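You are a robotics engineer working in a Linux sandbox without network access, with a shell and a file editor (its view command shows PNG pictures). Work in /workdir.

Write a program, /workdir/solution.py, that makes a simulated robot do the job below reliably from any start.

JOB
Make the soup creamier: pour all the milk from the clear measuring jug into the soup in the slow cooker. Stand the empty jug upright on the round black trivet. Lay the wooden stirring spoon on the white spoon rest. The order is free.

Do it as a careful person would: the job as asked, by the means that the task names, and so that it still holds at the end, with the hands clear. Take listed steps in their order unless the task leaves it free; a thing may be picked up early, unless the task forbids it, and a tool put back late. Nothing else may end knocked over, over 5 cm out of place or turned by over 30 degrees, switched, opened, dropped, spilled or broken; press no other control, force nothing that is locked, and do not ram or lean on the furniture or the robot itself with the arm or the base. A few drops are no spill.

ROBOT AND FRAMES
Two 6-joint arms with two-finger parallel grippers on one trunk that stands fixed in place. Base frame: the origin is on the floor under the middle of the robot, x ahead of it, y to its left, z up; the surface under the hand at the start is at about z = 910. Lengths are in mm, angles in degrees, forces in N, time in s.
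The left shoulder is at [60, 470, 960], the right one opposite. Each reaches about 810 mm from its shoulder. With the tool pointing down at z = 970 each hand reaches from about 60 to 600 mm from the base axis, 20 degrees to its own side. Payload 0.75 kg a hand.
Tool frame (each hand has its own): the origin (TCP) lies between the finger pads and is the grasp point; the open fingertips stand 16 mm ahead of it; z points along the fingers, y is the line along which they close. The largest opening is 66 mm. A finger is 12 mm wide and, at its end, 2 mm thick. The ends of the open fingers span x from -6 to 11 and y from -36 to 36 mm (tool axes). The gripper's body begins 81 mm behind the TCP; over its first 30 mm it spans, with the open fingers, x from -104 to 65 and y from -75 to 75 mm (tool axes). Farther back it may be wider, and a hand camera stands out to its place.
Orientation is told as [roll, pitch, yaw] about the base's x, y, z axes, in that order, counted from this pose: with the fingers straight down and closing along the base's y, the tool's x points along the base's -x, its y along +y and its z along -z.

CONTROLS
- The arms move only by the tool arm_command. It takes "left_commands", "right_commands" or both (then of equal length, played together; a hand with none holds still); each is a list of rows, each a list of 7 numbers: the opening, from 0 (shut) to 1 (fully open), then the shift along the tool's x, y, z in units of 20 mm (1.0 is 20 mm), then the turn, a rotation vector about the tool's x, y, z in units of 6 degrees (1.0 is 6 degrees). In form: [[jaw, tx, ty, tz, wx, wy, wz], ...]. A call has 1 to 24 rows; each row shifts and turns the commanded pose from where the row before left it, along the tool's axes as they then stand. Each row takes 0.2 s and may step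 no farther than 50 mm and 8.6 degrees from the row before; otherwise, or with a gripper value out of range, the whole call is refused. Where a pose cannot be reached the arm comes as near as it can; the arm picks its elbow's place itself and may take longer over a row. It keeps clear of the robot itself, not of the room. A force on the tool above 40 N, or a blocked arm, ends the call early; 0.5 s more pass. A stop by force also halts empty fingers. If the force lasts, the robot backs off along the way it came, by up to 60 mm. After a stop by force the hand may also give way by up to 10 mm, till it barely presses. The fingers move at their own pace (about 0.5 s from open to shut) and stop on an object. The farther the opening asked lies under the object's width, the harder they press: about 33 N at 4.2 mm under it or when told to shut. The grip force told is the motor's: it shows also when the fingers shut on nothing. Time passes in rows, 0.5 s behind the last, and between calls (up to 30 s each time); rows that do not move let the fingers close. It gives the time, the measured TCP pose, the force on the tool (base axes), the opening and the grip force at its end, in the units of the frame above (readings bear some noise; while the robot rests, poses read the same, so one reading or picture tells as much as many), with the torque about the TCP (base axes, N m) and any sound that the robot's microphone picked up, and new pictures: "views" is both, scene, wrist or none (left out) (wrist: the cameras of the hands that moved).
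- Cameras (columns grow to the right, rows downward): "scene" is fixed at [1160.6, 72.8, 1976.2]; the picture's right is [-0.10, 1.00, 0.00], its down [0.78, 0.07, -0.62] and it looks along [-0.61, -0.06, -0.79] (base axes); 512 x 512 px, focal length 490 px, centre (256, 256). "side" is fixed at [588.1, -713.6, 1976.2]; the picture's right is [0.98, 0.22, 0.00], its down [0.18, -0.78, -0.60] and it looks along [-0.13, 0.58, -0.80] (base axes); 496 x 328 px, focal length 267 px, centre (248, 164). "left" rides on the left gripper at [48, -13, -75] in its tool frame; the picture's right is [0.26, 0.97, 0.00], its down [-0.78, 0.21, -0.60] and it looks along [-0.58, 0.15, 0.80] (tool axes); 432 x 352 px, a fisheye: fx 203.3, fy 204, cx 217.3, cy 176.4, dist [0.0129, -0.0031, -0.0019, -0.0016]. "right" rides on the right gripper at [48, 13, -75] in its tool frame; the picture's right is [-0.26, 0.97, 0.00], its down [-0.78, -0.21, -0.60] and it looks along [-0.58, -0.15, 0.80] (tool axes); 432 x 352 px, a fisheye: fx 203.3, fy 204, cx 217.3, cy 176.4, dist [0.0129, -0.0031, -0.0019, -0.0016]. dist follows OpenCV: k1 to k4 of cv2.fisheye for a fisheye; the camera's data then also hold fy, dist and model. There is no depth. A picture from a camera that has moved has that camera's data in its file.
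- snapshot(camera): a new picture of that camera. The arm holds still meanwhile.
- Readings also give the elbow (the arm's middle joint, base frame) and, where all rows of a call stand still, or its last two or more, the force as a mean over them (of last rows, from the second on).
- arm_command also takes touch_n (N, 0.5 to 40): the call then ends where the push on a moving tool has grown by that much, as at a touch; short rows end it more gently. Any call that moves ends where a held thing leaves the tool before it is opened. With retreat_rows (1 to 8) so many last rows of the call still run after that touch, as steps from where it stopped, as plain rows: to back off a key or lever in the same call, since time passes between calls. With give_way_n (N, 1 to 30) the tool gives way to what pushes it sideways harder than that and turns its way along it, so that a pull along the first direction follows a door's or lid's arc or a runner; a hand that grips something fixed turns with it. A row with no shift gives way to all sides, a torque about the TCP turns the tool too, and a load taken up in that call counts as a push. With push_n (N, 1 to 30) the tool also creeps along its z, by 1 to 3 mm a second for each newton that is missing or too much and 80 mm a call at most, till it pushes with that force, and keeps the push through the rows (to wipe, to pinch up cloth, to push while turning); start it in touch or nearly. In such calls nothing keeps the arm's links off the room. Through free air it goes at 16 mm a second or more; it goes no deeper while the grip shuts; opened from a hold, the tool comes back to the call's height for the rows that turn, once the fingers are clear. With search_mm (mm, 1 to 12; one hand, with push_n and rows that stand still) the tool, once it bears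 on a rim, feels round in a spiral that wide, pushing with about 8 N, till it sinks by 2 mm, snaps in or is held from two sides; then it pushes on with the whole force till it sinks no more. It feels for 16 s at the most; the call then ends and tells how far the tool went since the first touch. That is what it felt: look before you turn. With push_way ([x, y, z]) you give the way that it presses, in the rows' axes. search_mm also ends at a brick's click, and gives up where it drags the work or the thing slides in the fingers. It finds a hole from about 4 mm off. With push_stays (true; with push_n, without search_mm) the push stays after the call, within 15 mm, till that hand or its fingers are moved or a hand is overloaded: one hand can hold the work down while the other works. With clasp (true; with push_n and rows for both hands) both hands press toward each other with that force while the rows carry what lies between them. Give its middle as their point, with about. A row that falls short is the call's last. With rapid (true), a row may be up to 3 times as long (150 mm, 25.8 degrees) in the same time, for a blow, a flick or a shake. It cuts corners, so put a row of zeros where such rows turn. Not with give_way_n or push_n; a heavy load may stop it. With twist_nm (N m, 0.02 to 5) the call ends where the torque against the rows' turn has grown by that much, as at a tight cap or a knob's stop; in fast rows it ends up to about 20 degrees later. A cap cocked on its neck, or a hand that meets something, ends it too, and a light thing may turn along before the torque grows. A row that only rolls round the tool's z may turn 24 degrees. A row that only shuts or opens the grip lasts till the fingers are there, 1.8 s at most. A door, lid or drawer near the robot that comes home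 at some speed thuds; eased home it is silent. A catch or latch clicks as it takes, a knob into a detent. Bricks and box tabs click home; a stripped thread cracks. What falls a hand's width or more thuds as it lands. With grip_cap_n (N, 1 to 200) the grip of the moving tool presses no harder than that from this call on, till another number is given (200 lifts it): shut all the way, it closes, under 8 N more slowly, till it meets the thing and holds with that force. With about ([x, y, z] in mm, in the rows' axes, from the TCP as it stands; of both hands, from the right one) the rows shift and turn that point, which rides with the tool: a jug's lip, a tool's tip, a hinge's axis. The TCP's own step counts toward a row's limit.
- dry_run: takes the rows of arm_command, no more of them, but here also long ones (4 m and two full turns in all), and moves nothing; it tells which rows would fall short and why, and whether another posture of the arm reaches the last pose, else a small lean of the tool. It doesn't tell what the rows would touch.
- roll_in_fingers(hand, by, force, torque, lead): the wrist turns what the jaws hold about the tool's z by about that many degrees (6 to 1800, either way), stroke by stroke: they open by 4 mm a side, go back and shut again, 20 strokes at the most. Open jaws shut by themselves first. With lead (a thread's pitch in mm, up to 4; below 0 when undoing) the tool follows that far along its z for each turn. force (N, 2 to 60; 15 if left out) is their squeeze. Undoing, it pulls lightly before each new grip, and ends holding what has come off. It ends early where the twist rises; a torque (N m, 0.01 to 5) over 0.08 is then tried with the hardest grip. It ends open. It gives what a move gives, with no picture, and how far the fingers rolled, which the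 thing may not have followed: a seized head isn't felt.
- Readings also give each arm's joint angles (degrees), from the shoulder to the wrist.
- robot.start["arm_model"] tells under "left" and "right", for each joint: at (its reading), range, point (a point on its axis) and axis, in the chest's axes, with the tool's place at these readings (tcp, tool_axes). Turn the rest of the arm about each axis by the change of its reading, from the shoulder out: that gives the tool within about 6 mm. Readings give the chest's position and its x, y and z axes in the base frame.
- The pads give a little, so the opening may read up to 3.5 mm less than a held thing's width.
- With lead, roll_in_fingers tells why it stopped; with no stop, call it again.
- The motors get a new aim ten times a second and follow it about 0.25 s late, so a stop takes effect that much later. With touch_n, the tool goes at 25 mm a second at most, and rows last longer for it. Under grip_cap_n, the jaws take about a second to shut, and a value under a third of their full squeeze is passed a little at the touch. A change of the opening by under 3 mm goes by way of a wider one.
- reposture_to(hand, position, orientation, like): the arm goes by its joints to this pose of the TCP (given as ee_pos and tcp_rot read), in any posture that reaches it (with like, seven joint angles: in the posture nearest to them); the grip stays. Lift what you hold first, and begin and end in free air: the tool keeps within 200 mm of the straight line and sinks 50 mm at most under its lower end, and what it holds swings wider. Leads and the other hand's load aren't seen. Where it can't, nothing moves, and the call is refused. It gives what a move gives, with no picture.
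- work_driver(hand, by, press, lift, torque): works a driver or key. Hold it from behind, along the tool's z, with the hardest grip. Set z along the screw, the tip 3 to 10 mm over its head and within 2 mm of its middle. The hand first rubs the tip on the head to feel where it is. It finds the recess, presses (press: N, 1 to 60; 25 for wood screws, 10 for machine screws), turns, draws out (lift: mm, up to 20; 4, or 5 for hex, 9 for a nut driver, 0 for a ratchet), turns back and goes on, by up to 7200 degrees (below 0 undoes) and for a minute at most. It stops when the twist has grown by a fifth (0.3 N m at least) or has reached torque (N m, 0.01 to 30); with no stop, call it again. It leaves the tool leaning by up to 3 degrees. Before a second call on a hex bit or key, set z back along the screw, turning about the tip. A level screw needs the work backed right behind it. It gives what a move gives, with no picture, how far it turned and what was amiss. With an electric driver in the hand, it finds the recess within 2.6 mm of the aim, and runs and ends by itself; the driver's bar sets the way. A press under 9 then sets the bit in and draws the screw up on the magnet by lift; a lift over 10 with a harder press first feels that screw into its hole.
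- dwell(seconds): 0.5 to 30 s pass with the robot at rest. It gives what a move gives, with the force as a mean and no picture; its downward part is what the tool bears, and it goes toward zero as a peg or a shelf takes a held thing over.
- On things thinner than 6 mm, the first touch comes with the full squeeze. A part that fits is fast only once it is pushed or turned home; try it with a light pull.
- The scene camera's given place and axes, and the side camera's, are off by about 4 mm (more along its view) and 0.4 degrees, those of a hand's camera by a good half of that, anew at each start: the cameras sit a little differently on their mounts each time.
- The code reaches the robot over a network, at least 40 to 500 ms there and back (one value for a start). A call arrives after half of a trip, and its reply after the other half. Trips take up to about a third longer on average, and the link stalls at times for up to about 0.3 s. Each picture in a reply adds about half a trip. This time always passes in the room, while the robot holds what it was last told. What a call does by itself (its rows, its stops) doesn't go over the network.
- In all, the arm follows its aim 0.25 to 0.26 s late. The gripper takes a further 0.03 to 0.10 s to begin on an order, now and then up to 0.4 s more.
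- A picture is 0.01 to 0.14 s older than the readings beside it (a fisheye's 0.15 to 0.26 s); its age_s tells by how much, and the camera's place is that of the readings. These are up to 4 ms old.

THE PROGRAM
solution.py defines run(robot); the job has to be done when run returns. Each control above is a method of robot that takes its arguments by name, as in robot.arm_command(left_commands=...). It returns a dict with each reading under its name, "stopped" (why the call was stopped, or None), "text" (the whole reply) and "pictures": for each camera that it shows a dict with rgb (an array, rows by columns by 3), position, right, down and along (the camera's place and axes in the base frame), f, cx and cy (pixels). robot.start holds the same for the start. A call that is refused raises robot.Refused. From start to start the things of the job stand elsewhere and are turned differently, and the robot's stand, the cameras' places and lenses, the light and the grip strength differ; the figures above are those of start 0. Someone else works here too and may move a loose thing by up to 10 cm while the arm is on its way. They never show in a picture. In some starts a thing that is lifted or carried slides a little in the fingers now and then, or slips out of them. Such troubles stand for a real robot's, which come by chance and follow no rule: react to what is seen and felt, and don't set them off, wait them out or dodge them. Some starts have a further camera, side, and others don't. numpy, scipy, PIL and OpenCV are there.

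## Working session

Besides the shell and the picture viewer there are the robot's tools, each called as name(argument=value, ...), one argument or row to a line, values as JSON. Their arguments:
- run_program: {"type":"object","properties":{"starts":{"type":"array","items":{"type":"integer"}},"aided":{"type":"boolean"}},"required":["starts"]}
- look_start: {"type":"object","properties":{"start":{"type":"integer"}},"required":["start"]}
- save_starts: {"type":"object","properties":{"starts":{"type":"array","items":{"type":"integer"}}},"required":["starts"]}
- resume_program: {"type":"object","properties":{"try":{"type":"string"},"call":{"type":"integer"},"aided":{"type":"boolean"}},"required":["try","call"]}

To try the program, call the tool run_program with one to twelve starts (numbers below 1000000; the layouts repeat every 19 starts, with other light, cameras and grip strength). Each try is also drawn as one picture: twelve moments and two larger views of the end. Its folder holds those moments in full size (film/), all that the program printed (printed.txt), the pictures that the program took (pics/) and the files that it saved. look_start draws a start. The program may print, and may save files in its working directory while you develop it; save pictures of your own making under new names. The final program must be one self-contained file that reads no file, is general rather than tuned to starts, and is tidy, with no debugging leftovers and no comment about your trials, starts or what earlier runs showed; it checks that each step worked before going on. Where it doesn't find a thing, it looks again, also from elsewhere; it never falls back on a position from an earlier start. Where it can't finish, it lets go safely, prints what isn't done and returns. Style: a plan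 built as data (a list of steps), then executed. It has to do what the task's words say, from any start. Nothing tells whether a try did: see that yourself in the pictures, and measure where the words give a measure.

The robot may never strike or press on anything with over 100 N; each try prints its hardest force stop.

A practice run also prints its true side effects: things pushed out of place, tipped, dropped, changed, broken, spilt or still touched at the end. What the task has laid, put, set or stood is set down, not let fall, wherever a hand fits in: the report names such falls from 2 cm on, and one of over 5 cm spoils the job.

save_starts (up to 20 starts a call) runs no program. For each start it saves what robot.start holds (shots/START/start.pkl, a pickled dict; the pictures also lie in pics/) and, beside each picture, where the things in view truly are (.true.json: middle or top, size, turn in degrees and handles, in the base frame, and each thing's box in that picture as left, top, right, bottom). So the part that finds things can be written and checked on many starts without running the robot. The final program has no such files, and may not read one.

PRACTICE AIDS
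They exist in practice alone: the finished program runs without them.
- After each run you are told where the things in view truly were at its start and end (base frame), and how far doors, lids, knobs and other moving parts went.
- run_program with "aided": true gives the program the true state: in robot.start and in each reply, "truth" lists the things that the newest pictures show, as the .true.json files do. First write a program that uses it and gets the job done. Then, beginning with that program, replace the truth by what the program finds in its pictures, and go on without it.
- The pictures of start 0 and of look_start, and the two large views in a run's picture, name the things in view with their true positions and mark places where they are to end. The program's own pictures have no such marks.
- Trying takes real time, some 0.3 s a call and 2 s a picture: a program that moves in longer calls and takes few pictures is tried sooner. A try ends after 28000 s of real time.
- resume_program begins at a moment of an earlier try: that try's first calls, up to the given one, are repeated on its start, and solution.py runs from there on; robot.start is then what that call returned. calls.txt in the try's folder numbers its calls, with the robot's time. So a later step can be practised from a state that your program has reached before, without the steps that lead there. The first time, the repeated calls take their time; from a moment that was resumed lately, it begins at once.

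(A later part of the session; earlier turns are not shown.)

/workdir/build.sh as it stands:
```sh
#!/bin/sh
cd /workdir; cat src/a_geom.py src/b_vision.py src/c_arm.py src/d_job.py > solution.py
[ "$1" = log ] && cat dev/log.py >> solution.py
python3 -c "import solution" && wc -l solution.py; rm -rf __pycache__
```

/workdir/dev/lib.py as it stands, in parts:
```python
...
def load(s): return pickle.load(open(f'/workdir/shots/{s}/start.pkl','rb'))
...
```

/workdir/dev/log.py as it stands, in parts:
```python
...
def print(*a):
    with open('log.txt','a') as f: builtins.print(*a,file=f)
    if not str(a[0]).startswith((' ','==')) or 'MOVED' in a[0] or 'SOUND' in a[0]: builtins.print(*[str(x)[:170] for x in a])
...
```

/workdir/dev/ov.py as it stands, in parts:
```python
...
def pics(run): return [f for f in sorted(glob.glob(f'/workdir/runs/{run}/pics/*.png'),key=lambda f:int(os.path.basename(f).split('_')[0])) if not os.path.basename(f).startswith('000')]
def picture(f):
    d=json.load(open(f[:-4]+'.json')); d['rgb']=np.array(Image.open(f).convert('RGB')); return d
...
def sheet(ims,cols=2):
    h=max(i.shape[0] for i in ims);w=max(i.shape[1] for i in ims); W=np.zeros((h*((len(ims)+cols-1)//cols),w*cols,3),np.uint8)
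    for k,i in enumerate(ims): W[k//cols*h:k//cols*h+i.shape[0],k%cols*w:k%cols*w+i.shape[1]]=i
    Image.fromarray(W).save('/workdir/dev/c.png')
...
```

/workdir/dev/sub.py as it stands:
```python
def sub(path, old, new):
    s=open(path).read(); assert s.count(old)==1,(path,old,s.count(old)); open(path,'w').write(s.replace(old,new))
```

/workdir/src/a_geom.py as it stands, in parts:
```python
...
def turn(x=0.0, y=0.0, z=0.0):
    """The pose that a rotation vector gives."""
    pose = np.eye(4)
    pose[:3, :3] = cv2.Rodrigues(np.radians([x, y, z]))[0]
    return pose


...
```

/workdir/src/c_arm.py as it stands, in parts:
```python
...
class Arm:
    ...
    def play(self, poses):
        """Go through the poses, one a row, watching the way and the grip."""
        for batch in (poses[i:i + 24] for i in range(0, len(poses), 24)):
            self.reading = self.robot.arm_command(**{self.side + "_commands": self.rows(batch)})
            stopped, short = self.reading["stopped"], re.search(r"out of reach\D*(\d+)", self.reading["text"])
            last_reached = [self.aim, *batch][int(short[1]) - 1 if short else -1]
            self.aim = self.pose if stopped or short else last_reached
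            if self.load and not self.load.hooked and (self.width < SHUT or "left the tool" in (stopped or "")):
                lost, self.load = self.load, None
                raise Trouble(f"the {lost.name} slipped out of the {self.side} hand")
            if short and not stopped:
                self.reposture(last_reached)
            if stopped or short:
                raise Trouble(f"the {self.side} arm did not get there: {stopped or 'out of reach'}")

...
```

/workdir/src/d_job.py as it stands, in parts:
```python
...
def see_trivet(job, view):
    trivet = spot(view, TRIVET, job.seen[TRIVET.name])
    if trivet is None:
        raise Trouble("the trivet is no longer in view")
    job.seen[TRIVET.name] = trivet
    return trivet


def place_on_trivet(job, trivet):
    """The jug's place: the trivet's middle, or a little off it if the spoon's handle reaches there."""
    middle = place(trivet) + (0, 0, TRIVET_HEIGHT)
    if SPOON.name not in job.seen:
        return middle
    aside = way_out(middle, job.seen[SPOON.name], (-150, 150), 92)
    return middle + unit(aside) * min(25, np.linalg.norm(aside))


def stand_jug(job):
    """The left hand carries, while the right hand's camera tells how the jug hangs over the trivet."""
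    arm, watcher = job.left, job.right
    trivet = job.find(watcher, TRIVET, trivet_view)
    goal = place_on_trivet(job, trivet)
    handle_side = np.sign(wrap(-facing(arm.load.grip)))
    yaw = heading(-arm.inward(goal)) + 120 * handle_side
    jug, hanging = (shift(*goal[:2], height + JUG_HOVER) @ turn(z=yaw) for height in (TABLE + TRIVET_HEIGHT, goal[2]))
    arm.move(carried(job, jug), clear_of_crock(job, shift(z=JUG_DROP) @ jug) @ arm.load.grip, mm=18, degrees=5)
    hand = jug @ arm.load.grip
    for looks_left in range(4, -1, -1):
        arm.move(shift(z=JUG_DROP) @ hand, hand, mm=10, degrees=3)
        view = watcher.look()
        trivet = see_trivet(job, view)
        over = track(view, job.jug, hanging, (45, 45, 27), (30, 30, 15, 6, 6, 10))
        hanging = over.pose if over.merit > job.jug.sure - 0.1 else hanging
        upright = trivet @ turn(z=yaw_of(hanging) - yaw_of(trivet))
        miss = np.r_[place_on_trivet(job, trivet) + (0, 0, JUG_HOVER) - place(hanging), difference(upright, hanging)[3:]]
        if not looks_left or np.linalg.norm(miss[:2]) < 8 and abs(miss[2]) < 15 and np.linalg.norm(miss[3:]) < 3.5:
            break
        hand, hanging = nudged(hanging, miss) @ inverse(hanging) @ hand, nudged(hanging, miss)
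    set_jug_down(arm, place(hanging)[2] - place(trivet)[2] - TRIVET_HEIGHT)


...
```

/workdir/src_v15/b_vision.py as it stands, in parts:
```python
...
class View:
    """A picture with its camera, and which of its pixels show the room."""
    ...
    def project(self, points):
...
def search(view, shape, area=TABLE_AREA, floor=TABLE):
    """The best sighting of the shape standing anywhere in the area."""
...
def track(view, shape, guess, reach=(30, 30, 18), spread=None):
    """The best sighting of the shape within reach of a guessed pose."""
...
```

resume_program(
  try="runs/021_start63",
  call=279,
  aided=true,
)

```text
start 63: the program ran to its end; ended at 362 s after 0 calls; force stops 1, the hardest at 40 N; side effects: none; picture: runs/023_start63/film.png
truly, at the start (base frame, mm): measuring jug middle [380.0, 115.0, 983.0], turned 90.0 degrees; stoneware crock middle [650.0, 200.0, 1055.0], turned 76.0 degrees; trivet middle [420.0, -130.0, 920.0], turned 90.0 degrees; wooden spoon middle [399.0, -400.0, 917.0], turned 90.0 degrees; spoon rest middle [521.0, -486.0, 925.0], turned -94.0 degrees; pepper shaker middle [360.0, -630.0, 954.0], turned 130.0 degrees; carrot piece middle [590.0, 301.0, 1094.0], turned 76.0 degrees; potato chunk middle [593.0, 299.0, 1072.0], turned 76.0 degrees; potato chunk middle [583.0, 261.0, 1093.0], turned 76.0 degrees; beef chunk middle [597.0, 295.0, 1041.0], turned 76.0 degrees; potato chunk middle [592.0, 261.0, 1072.0], turned 76.0 degrees; beef crumble middle [600.0, 263.0, 1094.0], turned 76.0 degrees; melting cheese piece middle [626.0, 298.0, 1097.0], turned 76.0 degrees; carrot piece middle [574.0, 223.0, 1093.0], turned 76.0 degrees; potato chunk middle [591.0, 261.0, 1040.0], turned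 76.0 degrees; slow cooker cord middle [348.0, 295.0, 822.0]
truly, at the end (base frame, mm): measuring jug middle [443.0, -104.0, 1001.0], turned 64.0 degrees; stoneware crock middle [650.0, 200.0, 1055.0], turned 76.0 degrees; trivet middle [420.0, -130.0, 920.0], turned 90.0 degrees; wooden spoon middle [526.0, -467.0, 931.0], turned -94.0 degrees; spoon rest middle [522.0, -487.0, 925.0], turned -94.0 degrees; left lid clip middle [602.0, -16.0, 1111.0], turned to 16.0 degrees (shut 90.0, open 16.0); potato chunk middle [621.0, 124.0, 1042.0], turned 76.0 degrees; potato chunk middle [620.0, 125.0, 1008.0], turned 76.0 degrees; potato chunk middle [620.0, 125.0, 1072.0], turned 76.0 degrees; potato chunk middle [618.0, 125.0, 1095.0], turned 76.0 degrees; potato chunk middle [664.0, 104.0, 1069.0], turned 76.0 degrees; potato chunk middle [669.0, 89.0, 1094.0], turned 76.0 degrees; beef crumble middle [661.0, 117.0, 1098.0], turned 76.0 degrees; potato chunk middle [674.0, 132.0, 1096.0], turned 76.0 degrees; potato chunk middle [687.0, 127.0, 1070.0], turned 76.0 degrees; silicone pastry mat middle [597.0, -235.0, 911.0]
truly, parts that move: left lid clip turns from 90 (shut) to 16 (open) degrees: 16 at the start, 16 to 16 on the way, 16 at the end; right lid clip turns from 90 (shut) to 16 (open) degrees: 16 at the start, 16 to 16 on the way, 16 at the end
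['time: 362.3', 'left_ee_pos: [492.9, -28.0, 1036.6]', 'left_tcp_rot: [-4.4, -76.9, -22.8]', 'left_force: [4.8, -6.4, 2.1]', 'left_mean force: [3.22, -4.89, 0.88]', 'left_torque: [-0.04, 0.04, 0.19]', 'left_gripper_width: 37.6', 'left_gripper_force: 0.0', 'left_joint angles: [57.6, 30.6, 0.0, 80.1, -99.8, 29.9, 109.8]', 'left_elbow: [170.2, 298.3, 1188.4]', "left hand out of reach, approached as far as the arm can: row 1 (row 1: the arm can't take that pose from this posture; short by 0.0 mm and 4.0 degrees)", "left joints allow a turn about the tool's z of: [280.0, -60.0]", 'stops so far: 1, the hardest at 40 N']
```

```bash
cd /workdir && grep -c "" src/*.py && grep -n "SPOON_CARRIED\|SPOON_VIEW" src/d_job.py | cut -c1-120 && python3 - <<'EOF'
import pickle,glob,re
d=pickle.load(open('/workdir/shots/0/start.pkl','rb')); print(d['arm_model']['left']['range'])
for f in sorted(glob.glob('/workdir/runs/0[12][0-9]_*/log.txt')):
    if f.split('/')[-2][:3]<'016': continue
    for l in open(f):
        if l.startswith('   left released'): print(f.split('/')[-2][4:].replace('start',''),re.search(r'q \[([^\]]*)\]',l)[1].replace('.','').split()[3:],end='; ')
EOF
```

```text
src/a_geom.py:107
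src/b_vision.py:397
src/c_arm.py:142
src/d_job.py:464
124:SPOON_VIEW, SPOON_HOVER = 120.0, 35.0
125:SPOON_CARRIED = TABLE + 65          # over the rest and the plates, yet low enough for a slip to do no harm
144:    return close_in(arm, shape, pose, [(grip @ shift(x=35, z=-SPOON_VIEW), 27), (grip @ shift(z=-SPOON_HOVER), 15)])
167:    arm.move(arm.within_reach(shift(x=-80, z=SPOON_VIEW) @ arm.aim))
188:    lifted, arrived = (shift(z=SPOON_CARRIED + place(SPOON_NECK)[2] - place(pose)[2]) @ pose for pose in (arm.aim, h
199:    arm.move(arm.aim @ shift(z=-SPOON_VIEW), mm=10)
[[-175.0, 175.0], [-104.0, 70.0], [0.0, 0.0], [2.0, 178.0], [-175.0, 175.0], [-105.0, 126.0], [-175.0, 175.0]]
13 ['120', '29', '-138']; 5 ['127', '37', '-136']; 26 ['-100', '28', '112']; 29 ['106', '37', '-122']; 33 ['-104', '28', '120']; 34 ['106', '29', '-124']; 36 ['-84', '30', '95']; 37 ['-100', '28', '118']; 38 ['-97', '30', '110']; 39 ['-101', '27', '117']; 40 ['-90', '29', '104']; 40 ['-108', '31', '122']; 41 ['-74', '83', '132']; 41 ['-114', '34', '126']; 43 ['126', '38', '-138']; 48 ['-98', '54', '128']; 48 ['97', '36', '-108']; 39 ['-99', '24', '117']; 42 ['97', '29', '-115']; 42 ['101', '32', '-117']; 43 ['104', '29', '-117']; 44 ['-90', '28', '107']; 51 ['121', '30', '-141']; 52 ['-121', '33', '134']; 53 ['111', '29', '-130']; 54 ['-110', '34', '124']; 55 ['-97', '28', '113']; 56 ['-130', '43', '145']; 58 ['-106', '27', '122']; 59 ['-86', '29', '101']; 60 ['-105', '30', '122']; 61 ['94', '29', '-112']; 63 ['-98', '30', '112']; 66 ['-96', '33', '113']; 
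```

```bash
cd /workdir && python3 - <<'EOF'
exec(open('dev/sub.py').read())
sub('src/c_arm.py','''            if stopped or short:
                raise''','''            if stopped or not np.allclose(last_reached, batch[-1]):
                raise''')
sub('src/d_job.py','''def place_on_trivet(job, trivet):''','''def see_hanging(job, view, expected):
    """The pose of the carried jug, which may have swung in the fingers."""
    swung = [expected @ turn(*tilt) for tilt in ((0, 0), (7, 0), (-7, 0), (0, 7), (0, -7))]
    best = max((track(view, job.jug, guess, (45, 45, 27), (30, 30, 15, 6, 6, 10)) for guess in swung),
               key=lambda sighting: sighting.matched)
    return best.pose if best.merit > job.jug.sure - 0.1 else expected


def place_on_trivet(job, trivet):''')
sub('src/d_job.py','''        trivet = see_trivet(job, view)
        over = track(view, job.jug, hanging, (45, 45, 27), (30, 30, 15, 6, 6, 10))
        hanging = over.pose if over.merit > job.jug.sure - 0.1 else hanging
''','''        trivet, hanging = see_trivet(job, view), see_hanging(job, view, hanging)
''')
EOF
sed -n 120,222p src/d_job.py; ./build.sh log
```

```text
# ---------------------------------------------------------------- the spoon

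SPOON_NECK = shift(36, 0, 17)       # the grasp point, with the fingertips level with the spoon's underside
SPOON_VIEW, SPOON_HOVER = 120.0, 35.0
SPOON_CARRIED = TABLE + 65          # over the rest and the plates, yet low enough for a slip to do no harm
SPOON_ON_REST = shift(x=-32, z=16)
SPOON_STALL = 2.8


def spoon_grip(*places):
    """The hand's pose in the spoon's frame: the camera over its bowl, if the wrist turns so far at all the places."""
    over_bowl = all(-120 < wrap(yaw_of(pose) + 180) < 160 for pose in places)
    return SPOON_NECK @ pointing(180 if over_bowl else 0, 90)


def leaning(arm, spoon, grip):
    """The grip, rolled about the spoon as far as the arm's reach needs."""
    grips = [turn(x=lean) @ grip for lean in range(-26, 27, 2)]
    return min(grips, key=lambda rolled: (max(arm.stretch(spoon @ rolled @ shift(z=-SPOON_HOVER)), EASY_STRETCH),
                                          abs(rolled[1, 2])))


def close_in_from_above(arm, shape, pose, grip):
    return close_in(arm, shape, pose, [(grip @ shift(x=35, z=-SPOON_VIEW), 27), (grip @ shift(z=-SPOON_HOVER), 15)])


def uncover_rest(job):
    """A spoon that has come to lie badly on its rest goes back to where it first lay."""
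    arm = job.right
    if arm.load or SPOON.name not in job.first_seen:
        return
    if flat_distance(job.find(arm, SPOON, overview), job.seen[REST.name]) < 100:
        pick_up_spoon(job)
        set_spoon_down(arm, bring_spoon(arm, job.first_seen[SPOON.name]))
        job.seen[SPOON.name] = job.first_seen[SPOON.name]


def measure_rest(job):
    """The hand's camera measures the rest from where the spoon will be laid, since a held spoon hides it."""
    arm = job.right
    if arm.load:
        return
    rest = levelled(job.find(arm, REST, overview))
    grip = SPOON_ON_REST @ leaning(arm, rest @ SPOON_ON_REST, spoon_grip(rest))
    arm.opening = FULL_OPENING
    job.seen[REST.name] = on_table(close_in_from_above(arm, REST, rest, grip))
    arm.move(arm.within_reach(shift(x=-80, z=SPOON_VIEW) @ arm.aim))
    job.watch(REST)


def pick_up_spoon(job):
    arm = job.right
    if arm.load:
        return
    spoon = levelled(job.find(arm, SPOON, overview))
    upright = spoon_grip(spoon, job.first_seen[SPOON.name], job.seen[REST.name])
    grip = leaning(arm, spoon, upright)
    arm.opening = 33.0 if flat_distance(spoon, job.seen[REST.name]) < 45 else 42.0     # to fit inside the rest
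    spoon = levelled(close_in_from_above(arm, SPOON, spoon, grip))
    arm.settle(shift(z=SPOON_HOVER) @ spoon @ grip)
    arm.lower(place(spoon @ grip)[2] - 3, SPOON_STALL)
    grasp(arm, SPOON, levelled(confirm(arm.look(), SPOON, spoon, 9)), upright, (12, 30))


def bring_spoon(arm, spoon):
    """Carry the spoon to a little over a place, and tell the hand's height when it lies there."""
    hand = spoon @ leaning(arm, spoon, arm.load.grip)
    lifted, arrived = (shift(z=SPOON_CARRIED + place(SPOON_NECK)[2] - place(pose)[2]) @ pose for pose in (arm.aim, hand))
    arm.move(lifted, mm=10)
    arm.swing(arm.within_reach(arrived), mm=15)
    arm.move(shift(z=SPOON_HOVER) @ hand, mm=10)
    arm.settle(shift(z=SPOON_HOVER) @ hand)
    return place(hand)[2]


def set_spoon_down(arm, height):
    arm.lower(height, SPOON_STALL)
    release(arm, arm.width + 10)
    arm.move(arm.aim @ shift(z=-SPOON_VIEW), mm=10)


def lay_spoon(job):
    job.has_moved(REST)
    for _ in range(3):
        height = bring_spoon(job.right, job.seen[REST.name] @ SPOON_ON_REST)
        if not job.has_moved(REST):
            break
    set_spoon_down(job.right, height)


def put_spoon_back(job):
    set_spoon_down(job.right, bring_spoon(job.right, job.right.load.origin))


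def check_spoon(job):
    arm, rest = job.right, levelled(job.seen[REST.name])
    arm.opening = FULL_OPENING
    arm.swing(arm.within_reach(overview(rest)))
    view = arm.look()
    spoon = spot(view, SPOON, rest @ SPOON_ON_REST)
    if spoon is None:
        raise Trouble("the spoon is not seen")
1199 solution.py
```

run_program(
  starts=[56,46,63,47,74,69],
  aided=true,
)

```text
start 56: the program ran to its end; ended at 294 s after 163 calls; force stops 0; side effects: none; picture: runs/024_start56/film.png
truly, at the start (base frame, mm): measuring jug middle [330.0, 215.0, 983.0], turned 90.0 degrees; stoneware crock middle [600.0, 300.0, 1055.0], turned 76.0 degrees; trivet middle [370.0, -30.0, 920.0], turned 90.0 degrees; wooden spoon middle [364.0, -313.0, 917.0], turned -93.0 degrees; spoon rest middle [468.0, -280.0, 925.0], turned 90.0 degrees; pepper shaker middle [310.0, -530.0, 954.0], turned 130.0 degrees; carrot piece middle [540.0, 401.0, 1094.0], turned 76.0 degrees; potato chunk middle [533.0, 361.0, 1093.0], turned 76.0 degrees; potato chunk middle [543.0, 399.0, 1072.0], turned 76.0 degrees; potato chunk middle [542.0, 361.0, 1072.0], turned 76.0 degrees; beef crumble middle [550.0, 363.0, 1094.0], turned 76.0 degrees; potato chunk middle [541.0, 361.0, 1040.0], turned 76.0 degrees; melting cheese piece middle [576.0, 398.0, 1097.0], turned 76.0 degrees; potato chunk middle [539.0, 325.0, 1072.0], turned 76.0 degrees; carrot piece middle [553.0, 335.0, 1094.0], turned 76.0 degrees; potato chunk middle [547.0, 313.0, 1094.0], turned 76.0 degrees
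truly, at the end (base frame, mm): measuring jug middle [377.0, -15.0, 1001.0], turned 59.0 degrees; stoneware crock middle [600.0, 300.0, 1055.0], turned 76.0 degrees; trivet middle [370.0, -30.0, 920.0], turned 90.0 degrees; wooden spoon middle [465.0, -297.0, 931.0], turned 90.0 degrees; spoon rest middle [468.0, -280.0, 925.0], turned 90.0 degrees; pepper shaker middle [310.0, -530.0, 954.0], turned 130.0 degrees; carrot piece middle [540.0, 401.0, 1094.0], turned 76.0 degrees; potato chunk middle [533.0, 361.0, 1093.0], turned 76.0 degrees; potato chunk middle [543.0, 399.0, 1072.0], turned 76.0 degrees; potato chunk middle [542.0, 361.0, 1072.0], turned 76.0 degrees; beef crumble middle [550.0, 363.0, 1094.0], turned 76.0 degrees; potato chunk middle [541.0, 361.0, 1040.0], turned 76.0 degrees; melting cheese piece middle [576.0, 398.0, 1097.0], turned 76.0 degrees; potato chunk middle [539.0, 325.0, 1072.0], turned 76.0 degrees; carrot piece middle [553.0, 335.0, 1094.0], turned 76.0 degrees; potato chunk middle [546.0, 313.0, 1094.0], turned 76.0 degrees
truly, parts that move: left lid clip turns from 90 (shut) to 16 (open) degrees: 16 at the start, 16 to 16 on the way, 16 at the end; right lid clip turns from 90 (shut) to 16 (open) degrees: 16 at the start, 16 to 16 on the way, 16 at the end
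Done: lay the spoon on the spoon rest.
Done: pour the milk into the soup and stand the jug on the trivet.

start 46: the program ran to its end; ended at 245 s after 165 calls; force stops 0; side effects: none; picture: runs/024_start46/film.png
truly, at the start (base frame, mm): measuring jug middle [348.0, 94.0, 983.0], turned -90.0 degrees; stoneware crock middle [600.0, 200.0, 1055.0], turned 76.0 degrees; trivet middle [370.0, -130.0, 920.0], turned 90.0 degrees; wooden spoon middle [315.0, -404.0, 916.0], turned 93.0 degrees; spoon rest middle [473.0, -446.0, 925.0], turned -78.0 degrees; pepper shaker middle [310.0, -630.0, 954.0], turned 130.0 degrees; carrot piece middle [540.0, 301.0, 1094.0], turned 76.0 degrees; potato chunk middle [543.0, 299.0, 1072.0], turned 76.0 degrees; potato chunk middle [533.0, 261.0, 1093.0], turned 76.0 degrees; beef chunk middle [547.0, 295.0, 1041.0], turned 76.0 degrees; potato chunk middle [542.0, 261.0, 1072.0], turned 76.0 degrees; melting cheese piece middle [576.0, 298.0, 1097.0], turned 76.0 degrees; beef crumble middle [550.0, 263.0, 1094.0], turned 76.0 degrees; potato chunk middle [541.0, 261.0, 1040.0], turned 76.0 degrees; carrot piece middle [524.0, 223.0, 1093.0], turned 76.0 degrees; potato chunk middle [603.0, 316.0, 1100.0], turned 76.0 degrees
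truly, at the end (base frame, mm): measuring jug middle [353.0, -126.0, 1001.0], turned 175.0 degrees; stoneware crock middle [600.0, 200.0, 1055.0], turned 76.0 degrees; trivet middle [370.0, -130.0, 920.0], turned 90.0 degrees; wooden spoon middle [467.0, -427.0, 932.0], turned -77.0 degrees; spoon rest middle [473.0, -446.0, 925.0], turned -78.0 degrees; pepper shaker middle [310.0, -630.0, 954.0], turned 130.0 degrees; carrot piece middle [540.0, 301.0, 1094.0], turned 76.0 degrees; potato chunk middle [543.0, 299.0, 1072.0], turned 76.0 degrees; potato chunk middle [533.0, 261.0, 1093.0], turned 76.0 degrees; beef chunk middle [547.0, 295.0, 1041.0], turned 76.0 degrees; potato chunk middle [542.0, 261.0, 1072.0], turned 76.0 degrees; melting cheese piece middle [576.0, 298.0, 1097.0], turned 76.0 degrees; beef crumble middle [550.0, 263.0, 1094.0], turned 76.0 degrees; potato chunk middle [541.0, 261.0, 1040.0], turned 76.0 degrees; carrot piece middle [524.0, 223.0, 1093.0], turned 76.0 degrees; potato chunk middle [603.0, 316.0, 1100.0], turned 76.0 degrees
truly, parts that move: left lid clip turns from 90 (shut) to 16 (open) degrees: 16 at the start, 16 to 16 on the way, 16 at the end
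Done: lay the spoon on the spoon rest.
Done: pour the milk into the soup and stand the jug on the trivet.

start 63: the program ran to its end; ended at 234 s after 161 calls; force stops 0; side effects: none; picture: runs/024_start63/film.png
truly, at the start (base frame, mm): measuring jug middle [380.0, 115.0, 983.0], turned 90.0 degrees; stoneware crock middle [650.0, 200.0, 1055.0], turned 76.0 degrees; trivet middle [420.0, -130.0, 920.0], turned 90.0 degrees; wooden spoon middle [399.0, -400.0, 917.0], turned 90.0 degrees; spoon rest middle [521.0, -486.0, 925.0], turned -94.0 degrees; pepper shaker middle [360.0, -630.0, 954.0], turned 130.0 degrees; carrot piece middle [590.0, 301.0, 1094.0], turned 76.0 degrees; potato chunk middle [593.0, 299.0, 1072.0], turned 76.0 degrees; potato chunk middle [583.0, 261.0, 1093.0], turned 76.0 degrees; beef chunk middle [597.0, 295.0, 1041.0], turned 76.0 degrees; potato chunk middle [592.0, 261.0, 1072.0], turned 76.0 degrees; beef crumble middle [600.0, 263.0, 1094.0], turned 76.0 degrees; melting cheese piece middle [626.0, 298.0, 1097.0], turned 76.0 degrees; carrot piece middle [574.0, 223.0, 1093.0], turned 76.0 degrees; potato chunk middle [591.0, 261.0, 1040.0], turned 76.0 degrees; slow cooker cord middle [348.0, 295.0, 822.0]
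truly, at the end (base frame, mm): measuring jug middle [427.0, -118.0, 1001.0], turned 56.0 degrees; stoneware crock middle [650.0, 200.0, 1055.0], turned 76.0 degrees; trivet middle [420.0, -130.0, 920.0], turned 90.0 degrees; wooden spoon middle [521.0, -465.0, 931.0], turned -93.0 degrees; spoon rest middle [521.0, -486.0, 925.0], turned -94.0 degrees; pepper shaker middle [360.0, -630.0, 954.0], turned 130.0 degrees; carrot piece middle [590.0, 301.0, 1094.0], turned 76.0 degrees; potato chunk middle [593.0, 299.0, 1072.0], turned 76.0 degrees; potato chunk middle [583.0, 261.0, 1093.0], turned 76.0 degrees; beef chunk middle [597.0, 295.0, 1041.0], turned 76.0 degrees; potato chunk middle [592.0, 261.0, 1072.0], turned 76.0 degrees; beef crumble middle [600.0, 263.0, 1094.0], turned 76.0 degrees; melting cheese piece middle [626.0, 298.0, 1097.0], turned 76.0 degrees; carrot piece middle [574.0, 224.0, 1093.0], turned 76.0 degrees; potato chunk middle [591.0, 261.0, 1040.0], turned 76.0 degrees; slow cooker cord middle [348.0, 295.0, 822.0]
truly, parts that move: left lid clip turns from 90 (shut) to 16 (open) degrees: 16 at the start, 16 to 16 on the way, 16 at the end; right lid clip turns from 90 (shut) to 16 (open) degrees: 16 at the start, 16 to 16 on the way, 16 at the end
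Done: lay the spoon on the spoon rest.
Done: pour the milk into the soup and stand the jug on the trivet.

start 47: the program ran to its end; ended at 269 s after 196 calls; force stops 0; side effects: none; picture: runs/024_start47/film.png
truly, at the start (base frame, mm): measuring jug middle [380.0, 215.0, 983.0], turned 90.0 degrees; stoneware crock middle [650.0, 300.0, 1055.0], turned 76.0 degrees; trivet middle [420.0, -30.0, 920.0], turned 90.0 degrees; wooden spoon middle [349.0, -322.0, 916.0], turned -91.0 degrees; spoon rest middle [517.0, -318.0, 925.0], turned 81.0 degrees; pepper shaker middle [360.0, -530.0, 954.0], turned 130.0 degrees; carrot piece middle [590.0, 401.0, 1094.0], turned 76.0 degrees; potato chunk middle [583.0, 361.0, 1093.0], turned 76.0 degrees; potato chunk middle [593.0, 399.0, 1072.0], turned 76.0 degrees; carrot piece middle [574.0, 323.0, 1093.0], turned 76.0 degrees; potato chunk middle [592.0, 361.0, 1072.0], turned 76.0 degrees; beef crumble middle [600.0, 363.0, 1094.0], turned 76.0 degrees; potato chunk middle [589.0, 325.0, 1072.0], turned 76.0 degrees; carrot piece middle [603.0, 335.0, 1094.0], turned 76.0 degrees; melting cheese piece middle [626.0, 398.0, 1097.0], turned 76.0 degrees; potato chunk middle [597.0, 313.0, 1094.0], turned 76.0 degrees
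truly, at the end (base frame, mm): measuring jug middle [427.0, -22.0, 1001.0], turned 72.0 degrees; stoneware crock middle [650.0, 300.0, 1055.0], turned 76.0 degrees; trivet middle [420.0, -31.0, 920.0], turned 90.0 degrees; wooden spoon middle [515.0, -336.0, 932.0], turned 81.0 degrees; spoon rest middle [517.0, -318.0, 925.0], turned 81.0 degrees; pepper shaker middle [360.0, -530.0, 954.0], turned 130.0 degrees; carrot piece middle [590.0, 401.0, 1094.0], turned 76.0 degrees; potato chunk middle [583.0, 361.0, 1093.0], turned 76.0 degrees; potato chunk middle [593.0, 399.0, 1072.0], turned 76.0 degrees; carrot piece middle [574.0, 323.0, 1093.0], turned 76.0 degrees; potato chunk middle [592.0, 361.0, 1072.0], turned 76.0 degrees; beef crumble middle [600.0, 363.0, 1094.0], turned 76.0 degrees; potato chunk middle [589.0, 325.0, 1072.0], turned 76.0 degrees; carrot piece middle [603.0, 335.0, 1094.0], turned 76.0 degrees; melting cheese piece middle [626.0, 398.0, 1097.0], turned 76.0 degrees; potato chunk middle [596.0, 313.0, 1094.0], turned 76.0 degrees
truly, parts that move: left lid clip turns from 90 (shut) to 16 (open) degrees: 16 at the start, 16 to 16 on the way, 16 at the end; right lid clip turns from 90 (shut) to 16 (open) degrees: 16 at the start, 16 to 16 on the way, 16 at the end
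pick up jug: the measuring jug is no longer where it was
pick up jug: the measuring jug is no longer where it was
Done: lay the spoon on the spoon rest.
Done: pour the milk into the soup and stand the jug on the trivet.

start 74: the program ran to its end; ended at 239 s after 157 calls; force stops 0; side effects: none; picture: runs/024_start74/film.png
truly, at the start (base frame, mm): measuring jug middle [380.0, 165.0, 983.0], turned 90.0 degrees; stoneware crock middle [650.0, 250.0, 1055.0], turned 76.0 degrees; trivet middle [420.0, -80.0, 920.0], turned 90.0 degrees; wooden spoon middle [341.0, -368.0, 916.0], turned -92.0 degrees; spoon rest middle [520.0, -344.0, 925.0], turned -78.0 degrees; pepper shaker middle [360.0, -580.0, 954.0], turned 130.0 degrees; carrot piece middle [590.0, 351.0, 1094.0], turned 76.0 degrees; potato chunk middle [583.0, 311.0, 1093.0], turned 76.0 degrees; potato chunk middle [593.0, 349.0, 1072.0], turned 76.0 degrees; potato chunk middle [592.0, 311.0, 1072.0], turned 76.0 degrees; carrot piece middle [574.0, 273.0, 1093.0], turned 76.0 degrees; beef crumble middle [600.0, 313.0, 1094.0], turned 76.0 degrees; potato chunk middle [591.0, 311.0, 1040.0], turned 76.0 degrees; melting cheese piece middle [626.0, 348.0, 1097.0], turned 76.0 degrees; potato chunk middle [589.0, 275.0, 1072.0], turned 76.0 degrees; carrot piece middle [603.0, 285.0, 1094.0], turned 76.0 degrees
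truly, at the end (base frame, mm): measuring jug middle [425.0, -68.0, 1001.0], turned 63.0 degrees; stoneware crock middle [650.0, 250.0, 1055.0], turned 76.0 degrees; trivet middle [420.0, -81.0, 920.0], turned 90.0 degrees; wooden spoon middle [515.0, -330.0, 932.0], turned -78.0 degrees; spoon rest middle [519.0, -344.0, 925.0], turned -79.0 degrees; pepper shaker middle [360.0, -580.0, 954.0], turned 130.0 degrees; carrot piece middle [590.0, 351.0, 1094.0], turned 76.0 degrees; potato chunk middle [583.0, 311.0, 1093.0], turned 76.0 degrees; potato chunk middle [593.0, 349.0, 1072.0], turned 76.0 degrees; potato chunk middle [592.0, 311.0, 1072.0], turned 76.0 degrees; carrot piece middle [574.0, 273.0, 1093.0], turned 76.0 degrees; beef crumble middle [600.0, 313.0, 1094.0], turned 76.0 degrees; potato chunk middle [591.0, 311.0, 1040.0], turned 76.0 degrees; melting cheese piece middle [626.0, 348.0, 1097.0], turned 76.0 degrees; potato chunk middle [589.0, 275.0, 1072.0], turned 76.0 degrees; carrot piece middle [603.0, 285.0, 1094.0], turned 76.0 degrees
truly, parts that move: left lid clip turns from 90 (shut) to 16 (open) degrees: 16 at the start, 16 to 16 on the way, 16 at the end; right lid clip turns from 90 (shut) to 16 (open) degrees: 16 at the start, 16 to 16 on the way, 16 at the end
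Done: lay the spoon on the spoon rest.
Done: pour the milk into the soup and stand the jug on the trivet.

start 69: the program ran to its end; ended at 247 s after 159 calls; force stops 0; side effects: spilled 10 ml or g; something was spilt; picture: runs/024_start69/film.png
truly, at the start (base frame, mm): measuring jug middle [380.0, 165.0, 983.0], turned 90.0 degrees; stoneware crock middle [650.0, 250.0, 1055.0], turned 76.0 degrees; trivet middle [420.0, -80.0, 920.0], turned 90.0 degrees; wooden spoon middle [399.0, -350.0, 917.0], turned 90.0 degrees; spoon rest middle [529.0, -323.0, 925.0], turned -96.0 degrees; pepper shaker middle [360.0, -580.0, 954.0], turned 130.0 degrees; carrot piece middle [590.0, 351.0, 1094.0], turned 76.0 degrees; potato chunk middle [583.0, 311.0, 1093.0], turned 76.0 degrees; potato chunk middle [592.0, 311.0, 1072.0], turned 76.0 degrees; beef crumble middle [600.0, 313.0, 1094.0], turned 76.0 degrees; potato chunk middle [591.0, 311.0, 1040.0], turned 76.0 degrees; melting cheese piece middle [626.0, 348.0, 1097.0], turned 76.0 degrees; potato chunk middle [589.0, 275.0, 1072.0], turned 76.0 degrees; carrot piece middle [603.0, 285.0, 1094.0], turned 76.0 degrees; slow cooker cord middle [348.0, 345.0, 822.0]; potato chunk middle [597.0, 263.0, 1094.0], turned 76.0 degrees
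truly, at the end (base frame, mm): measuring jug middle [422.0, -73.0, 1001.0], turned 62.0 degrees; stoneware crock middle [650.0, 250.0, 1055.0], turned 76.0 degrees; trivet middle [420.0, -80.0, 920.0], turned 90.0 degrees; wooden spoon middle [531.0, -311.0, 932.0], turned -97.0 degrees; spoon rest middle [529.0, -323.0, 925.0], turned -96.0 degrees; pepper shaker middle [360.0, -580.0, 954.0], turned 130.0 degrees; carrot piece middle [590.0, 351.0, 1094.0], turned 76.0 degrees; potato chunk middle [583.0, 311.0, 1093.0], turned 76.0 degrees; potato chunk middle [592.0, 311.0, 1072.0], turned 76.0 degrees; beef crumble middle [600.0, 313.0, 1094.0], turned 76.0 degrees; potato chunk middle [591.0, 311.0, 1040.0], turned 76.0 degrees; melting cheese piece middle [626.0, 348.0, 1097.0], turned 76.0 degrees; potato chunk middle [589.0, 275.0, 1072.0], turned 76.0 degrees; carrot piece middle [603.0, 285.0, 1094.0], turned 76.0 degrees; slow cooker cord middle [348.0, 345.0, 822.0]; potato chunk middle [596.0, 263.0, 1094.0], turned 76.0 degrees
truly, parts that move: left lid clip turns from 90 (shut) to 16 (open) degrees: 16 at the start, 16 to 16 on the way, 16 at the end; right lid clip turns from 90 (shut) to 16 (open) degrees: 16 at the start, 16 to 16 on the way, 16 at the end
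Done: lay the spoon on the spoon rest.
Done: pour the milk into the soup and stand the jug on the trivet.
```

```bash
cd /workdir && awk '/== find_crock/{f=1} /== check_jug/{f=0} f' runs/024_start69/log.txt | grep -vE " lower t" | sed -E 's/ err \[[^]]*\]//; s/  +/ /g' | cut -c1-220; echo; echo "### 47"; awk '/== pick_up_jug/{f=1} /== lift_jug/{f=0} f' runs/024_start47/log.txt | grep -E "left (track|search)|no longer|grasped" | sed -E 's/ err \[[^]]*\]//; s/  +/ /g' | cut -c1-160
```

```text
== find_crock
 #20 scene search slow cooker [651.3 240.8 920.3 75.9 0.2 0.5] merit 0.79 fit 0.79 shown 1.00 col 1.00 true [ 650. 250. 1055.] yaw 76.0 tilt 0 z [984.0, 1127.0]
 #21 side search slow cooker [648.6 244.7 913.3 75.1 0.1 0.3] merit 0.91 fit 0.91 shown 1.00 col 1.00 true [ 650. 250. 1055.] yaw 76.0 tilt 0 z [984.0, 1127.0]
== pick_up_jug
 #22 scene search measuring jug [740.4 -39.8 919.6 72. 0.2 -0. ] merit 0.50 fit 0.50 shown 1.00 col 1.00 true [380. 151. 983.] yaw 90.0 tilt 1 z [909.0, 1056.0]
 #23 side search measuring jug [378.4 147.3 916. 89. -0.1 -0.2] merit 0.81 fit 0.81 shown 1.00 col 1.00 true [380. 151. 983.] yaw 90.0 tilt 1 z [909.0, 1056.0]
 left move t 109 [ 209.7 148.3 1184.6] F [0.4, 10.7, -8.8] tw 0.05 gf 0.0 w 65.9 q [ 86. -5. 81. -40. 99. 77.] 
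 #24 left track measuring jug [373.3 144.5 916.6 88.8 -1.4 0.5] merit 0.82 fit 0.82 shown 1.00 col 1.00 true [380. 151. 983.] yaw 90.0 tilt 1 z [909.0, 1056.0]
 left move t 113 [ 267.2 237.9 1118.3] F [-0.1, -9.7, 5.2] tw -0.04 gf 0.0 w 65.9 q [ 74. -22. 112. -44. 79. 77.] 
 #25 left track measuring jug [373.9 146.2 915.4 88.5 -0.6 0.6] merit 0.85 fit 0.85 shown 0.86 col 1.00 true [380. 151. 983.] yaw 90.0 tilt 1 z [909.0, 1056.0]
 left move t 119 [ 287.2 245.8 1041.6] F [3.1, -0.5, 4.8] tw -0.02 gf 0.2 w 65.9 q [ 81. -16. 140. -83. 73. 123.] 
 #26 left track measuring jug [372.2 147.5 911.2 90.7 -0.5 0.7] merit 0.72 fit 0.72 shown 0.61 col 1.00 true [380. 151. 983.] yaw 90.0 tilt 1 z [909.0, 1056.0]
 #27 left track measuring jug [372.2 147.6 911.6 92. -0.3 1.2] merit 0.61 fit 0.77 shown 0.47 col 0.99 true [380. 151. 983.] yaw 90.0 tilt 1 z [909.0, 1056.0]
 #28 left track measuring jug [372.6 146.7 913.5 91.9 -1.1 1.9] merit 0.47 fit 0.80 shown 0.35 col 0.99 true [380. 151. 983.] yaw 90.0 tilt 1 z [909.0, 1056.0]
 left grasped t 134 [ 376.1 242.4 1010.3] F [-4.1, 6.6, -0.7] tw -0.00 gf 33.1 w 9.3 q [ 62. -4. 135. -95. 60. 129.] true [380. 149. 983.] yaw 90.0 tilt 1 z [909.0, 1056.0] 
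== lift_jug
 left move t 136 [ 376.7 241.3 1035.3] F [-0.5, -2.2, -13.5] tw 0.33 gf 32.8 w 9.3 q [ 62. -7. 132. -89. 59. 118.] true [382.2 151. 997. ] yaw 91.0 tilt 7 z [915.0, 1080.0] 
 left move t 140 [ 373. 238.9 1286. ] F [-2.7, 10.5, -11.9] tw 0.27 gf 33.0 w 8.9 q [ 63. -16. 92. -68. 70. 67.] true [ 376. 148. 1242.] yaw 94.0 tilt 14 z [1150.0, 1334.0] 
== pour_milk
 left move t 145 [ 493.2 438.2 1275.8] F [-10.0, 3.8, -12.7] tw 0.33 gf 33.1 w 8.9 q [ 21. -16. 93. -56. 49. 56.] true [ 524.2 351. 1232. ] yaw 112.0 tilt 15 z [1140.0, 1325.0] 
 #29 scene search slow cooker [651.5 240.7 920.3 75.8 0.2 0.5] merit 0.78 fit 0.78 shown 1.00 col 0.99 true [ 650. 250. 1055.] yaw 76.0 tilt 0 z [984.0, 1127.0]
 #30 side search slow cooker [648.9 245.3 912.8 74.9 0.2 0.2] merit 0.90 fit 0.90 shown 1.00 col 1.00 true [ 650. 250. 1055.] yaw 76.0 tilt 0 z [984.0, 1127.0]
 left move t 154 [ 615.1 378. 1351.1] F [-17.0, 7.0, -17.6] tw 0.06 gf 33.2 w 8.9 q [ 22. 14. 48. -49. 51. -19.] true [ 614.5 360.1 1261. ] yaw 96.0 tilt 64 z [1147.0, 1375.0] 
 left move t 165 [ 630.3 247.4 1332.9] F [21.0, -10.0, 10.1] tw -0.03 gf 32.5 w 7.7 q [ 21. 13. 60. 1. 16. -106.] true [ 667. 309.5 1263. ] yaw -125.0 tilt 107 z [1156.0, 1370.0] 
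 left move t 170 [ 629.5 247.9 1332.9] F [16.0, -7.8, 6.5] tw -0.05 gf 33.6 w 7.7 q [ 21. 13. 60. 1. 16. -106.] true [ 666.2 309.3 1263. ] yaw -126.0 tilt 106 z [1157.0, 1370.0] 
 left move t 179 [ 517.3 428.5 1270.3] F [12.9, -5.3, 6.9] tw 0.09 gf 33.2 w 5.6 q [ 22. -10. 88. -58. 51. 58.] true [ 538. 336.9 1234. ] yaw 111.0 tilt 14 z [1144.0, 1324.0] 
== stand_jug
 #31 scene search trivet [415. -87.5 910.8 -0.5 -0.1 -0.2] merit 0.82 fit 0.82 shown 1.00 col 0.99 true [420. -80. 920.] yaw 90.0 tilt 0 z [911.0, 929.0]
 #32 side search trivet [419.3 -81.8 910.2 -0.9 0.1 -0.2] merit 0.88 fit 0.88 shown 1.00 col 0.98 true [420. -80. 920.] yaw 90.0 tilt 0 z [911.0, 929.0]
 right move t 183 [ 328.8 -271.1 1221.3] F [-9.6, -5.1, -10.7] tw -0.01 gf 0.0 w 66.0 q [ 22. -20. 88. 26. 82. -40.] 
 #33 right track trivet [412.4 -97.2 894.5 -0.4 -1.1 2.3] merit 0.95 fit 0.95 shown 1.00 col 0.96 true [420. -80. 920.] yaw 90.0 tilt 0 z [911.0, 929.0]
 left move t 193 [ 462.4 -16.8 1112.3] F [-0.6, -3.1, 3.2] tw 0.03 gf 33.0 w 5.6 q [ 60. 21. 79. -77. 31. 84.] true [ 407.4 -91.4 1076. ] yaw 62.0 tilt 13 z [988.0, 1165.0] 
 #34 right track trivet [411.6 -96.8 896.5 -6.9 0.5 2.8] merit 0.85 fit 0.85 shown 1.00 col 0.93 true [420. -80. 920.] yaw 90.0 tilt 0 z [911.0, 929.0]
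 #34 right track measuring jug (empty) [388.3 -98. 950.8 61.5 0.7 2.2] merit 0.42 fit 0.42 shown 1.00 col 1.00 true [ 407.4 -91.4 1035. ] yaw 62.0 tilt 13 z [946.0, 1123.0]
 #34 right track measuring jug (empty) [390.5 -93.2 946.8 61.1 6.7 10. ] merit 0.61 fit 0.61 shown 1.00 col 1.00 true [ 407.4 -91.4 1035. ] yaw 62.0 tilt 13 z [946.0, 1123.0]
 #34 right track measuring jug (empty) [ 392.2 -100.2 950.9 57.1 -2.3 -2.7] merit 0.38 fit 0.38 shown 0.99 col 1.00 true [ 407.4 -91.4 1035. ] yaw 62.0 tilt 13 z [946.0, 1123.0]
 #34 right track measuring jug (empty) [389.5 -97.6 949.5 60.6 -1. 1.9] merit 0.43 fit 0.43 shown 1.00 col 1.00 true [ 407.4 -91.4 1035. ] yaw 62.0 tilt 13 z [946.0, 1123.0]
 #34 right track measuring jug (empty) [389.8 -96.5 951.7 61.7 4.1 0.1] merit 0.41 fit 0.41 shown 1.00 col 1.00 true [ 407.4 -91.4 1035. ] yaw 62.0 tilt 13 z [946.0, 1123.0]
 left move t 202 [ 467.5 -8.3 1083.2] F [0.2, -2.5, 3.3] tw 0.07 gf 33.1 w 5.6 q [ 59. 22. 89. -114. 33. 122.] true [ 416.4 -86.4 1049. ] yaw 62.0 tilt 3 z [972.0, 1126.0] 
 #35 right track trivet [412. -97.2 895. -1.7 -0.9 2. ] merit 0.91 fit 0.91 shown 1.00 col 0.97 true [420. -80. 920.] yaw 90.0 tilt 0 z [911.0, 929.0]
 #35 right track measuring jug (empty) [406.9 -96.1 960. 61.1 0.9 3.2] merit 0.52 fit 0.52 shown 1.00 col 1.00 true [ 416.4 -86.4 1048. ] yaw 62.0 tilt 3 z [971.0, 1126.0]
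 #35 right track measuring jug (empty) [406.9 -96. 960. 61.1 0.9 3.2] merit 0.52 fit 0.52 shown 1.00 col 1.00 true [ 416.4 -86.4 1048. ] yaw 62.0 tilt 3 z [971.0, 1126.0]
 #35 right track measuring jug (empty) [406.1 -99.8 956.2 60.5 -3.2 4.3] merit 0.48 fit 0.48 shown 1.00 col 1.00 true [ 416.4 -86.4 1048. ] yaw 62.0 tilt 3 z [971.0, 1126.0]
 #35 right track measuring jug (empty) [406.5 -99.8 956.2 60.3 -5. 4.9] merit 0.52 fit 0.52 shown 1.00 col 1.00 true [ 416.4 -86.4 1048. ] yaw 62.0 tilt 3 z [971.0, 1126.0]
 #35 right track measuring jug (empty) [408. -94.2 957.3 61.4 4.2 1.7] merit 0.47 fit 0.47 shown 1.00 col 1.00 true [ 416.4 -86.4 1048. ] yaw 62.0 tilt 3 z [971.0, 1126.0]
 left released t 223 [ 469.4 -6.3 1035.1] F [0.5, -1.6, -0.4] tw -0.03 gf 0.1 w 38.4 q [ 58. 26. 93. -123. 37. 135.] 
 true [ 417.4 -86.4 1003. ] yaw 62.0 tilt 3 z [927.0, 1079.0]
 true [ 415.4 -85.4 1001. ] yaw 62.0 tilt 0 z [928.0, 1075.0]
 left move t 227 [ 431.9 12.9 1021.6] F [8.8, -14.0, -3.7] tw -0.05 gf 0.1 w 38.4 q [ 61. 22. 103. -124. 41. 137.] 
 left move t 233 [ 300.1 465.2 1156.9] F [-8.6, -0.1, -9.5] tw 0.01 gf 0.0 w 66.0 q [ 1. -20. 91. 0. 108. 1.] 

### 47
 #24 left track measuring jug [387.8 177.1 930.9 87.5 -1.4 -3.3] merit 0.85 fit 0.85 shown 0.98 col 1.00 true [380. 201. 983.] yaw 90.0 tilt 1 z [909.0, 1056.0]
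 #25 left track measuring jug [383.8 187.5 924. 86.4 0.2 -3.8] merit 0.86 fit 0.86 shown 0.82 col 1.00 true [380. 201. 983.] yaw 90.0 tilt 1 z [909.0, 1056.0]
 #26 left track measuring jug [357.6 175.2 911. 86.3 0.7 -0.8] merit 0.59 fit 0.79 shown 0.45 col 0.90 true [380. 201. 983.] yaw 90.0 tilt 1 z [909.0, 1056.0]
pick up jug: the measuring jug is no longer where it was
 #31 left track measuring jug [388.5 177.4 930.7 87.3 -1.4 -3.3] merit 0.84 fit 0.84 shown 0.98 col 1.00 true [380. 201. 983.] yaw 90.0 tilt 1 z [909.0, 1056.0]
 #32 left track measuring jug [384. 187.8 924.2 86.9 0.4 -3.5] merit 0.87 fit 0.87 shown 0.82 col 1.00 true [380. 201. 983.] yaw 90.0 tilt 1 z [909.0, 1056.0]
 #33 left track measuring jug [358.1 175.3 911. 86.7 0.7 -0.9] merit 0.60 fit 0.81 shown 0.44 col 0.92 true [380. 201. 983.] yaw 90.0 tilt 1 z [909.0, 1056.0]
pick up jug: the measuring jug is no longer where it was
 #38 left track measuring jug [388.2 177.1 930.5 87.5 -1.3 -3.2] merit 0.84 fit 0.84 shown 0.97 col 1.00 true [380. 201. 983.] yaw 90.0 tilt 1 z [909.0, 1056.0]
 #39 left track measuring jug [383.8 187.2 924. 86.4 0.2 -3.7] merit 0.86 fit 0.86 shown 0.82 col 1.00 true [380. 201. 983.] yaw 90.0 tilt 1 z [909.0, 1056.0]
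 #40 left track measuring jug [358. 175.5 911.2 86. 0.7 -0.8] merit 0.60 fit 0.81 shown 0.45 col 0.93 true [380. 201. 983.] yaw 90.0 tilt 1 z [909.0, 1056.0]
 #41 left track measuring jug [357.7 178.2 909. 86.9 1.4 0.1] merit 0.63 fit 0.77 shown 0.49 col 0.99 true [380. 201. 983.] yaw 90.0 tilt 1 z [909.0, 1056.0]
 #42 left track measuring jug [356.5 180.2 907.8 86.5 0.9 2. ] merit 0.47 fit 0.80 shown 0.35 col 0.98 true [381. 200. 983.] yaw 90.0 tilt 1 z [909.0, 1056.0]
 left grasped t 164 [ 367.9 271.4 1010. ] F [-5.1, 8.6, 1.4] tw 0.05 gf 33.0 w 9.2 q [ 59. -11. 144. -102. 55. 131.] true [380.8 197. 983. ] yaw 89.0 tilt 0 z [
```

View /workdir/runs/024_start69/film.png

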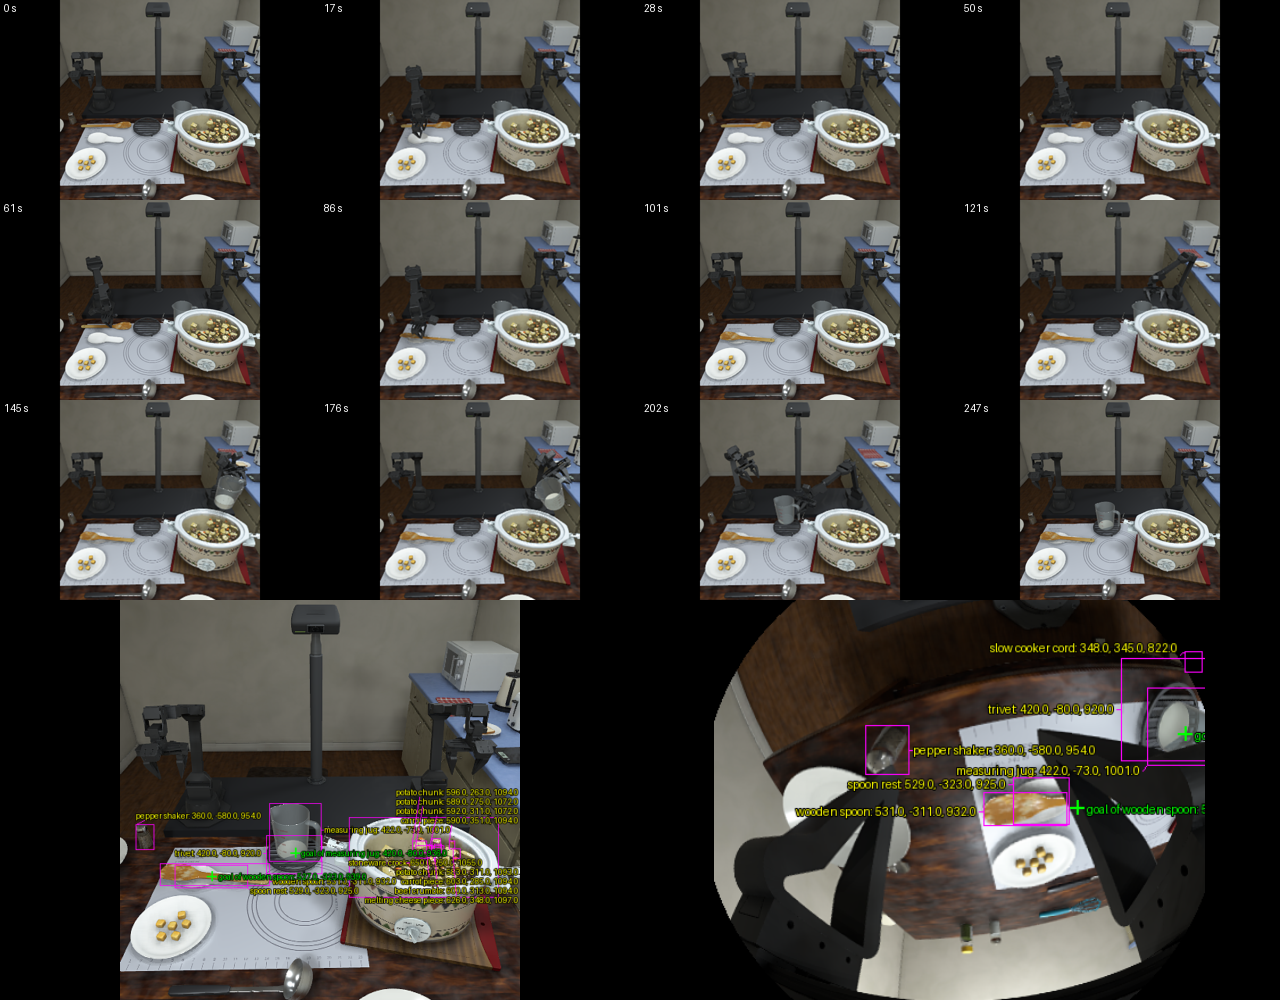

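```bash
cd /workdir && ls runs/024_start69/pics/*.png | xargs -n1 basename | tail -14 | tr '\n' ' '; ls runs/024_start69/film; python3 - <<'EOF'
import sys; sys.argv=['x']
exec(open('/workdir/dev/ov.py').read().split("if __name__")[0])
P=pics('024_start69'); ims=[]
for n in (29,31,30,32):
    v=View(picture(P[n-1])); c=v.project(np.array([600,230,1000.])); r=110 if n in(29,31) else 75
    x,y=np.int32(c); im=np.uint8(v.rgb)[max(0,y-r):y+r,max(0,x-r):x+r]
    ims.append(cv2.resize(im,None,fx=520/(2*r),fy=520/(2*r),interpolation=cv2.INTER_CUBIC))
sheet(ims)
EOF
```

```text
108_left.png 113_left.png 117_left.png 123_left.png 131_scene.png 132_side.png 143_scene.png 144_side.png 147_right.png 153_right.png 157_right.png 175_left.png 182_right.png 187_right.png 00_0s.png
01_17s.png
02_28s.png
03_50s.png
04_61s.png
05_86s.png
06_101s.png
07_121s.png
08_145s.png
09_176s.png
10_202s.png
11_247s.png
```

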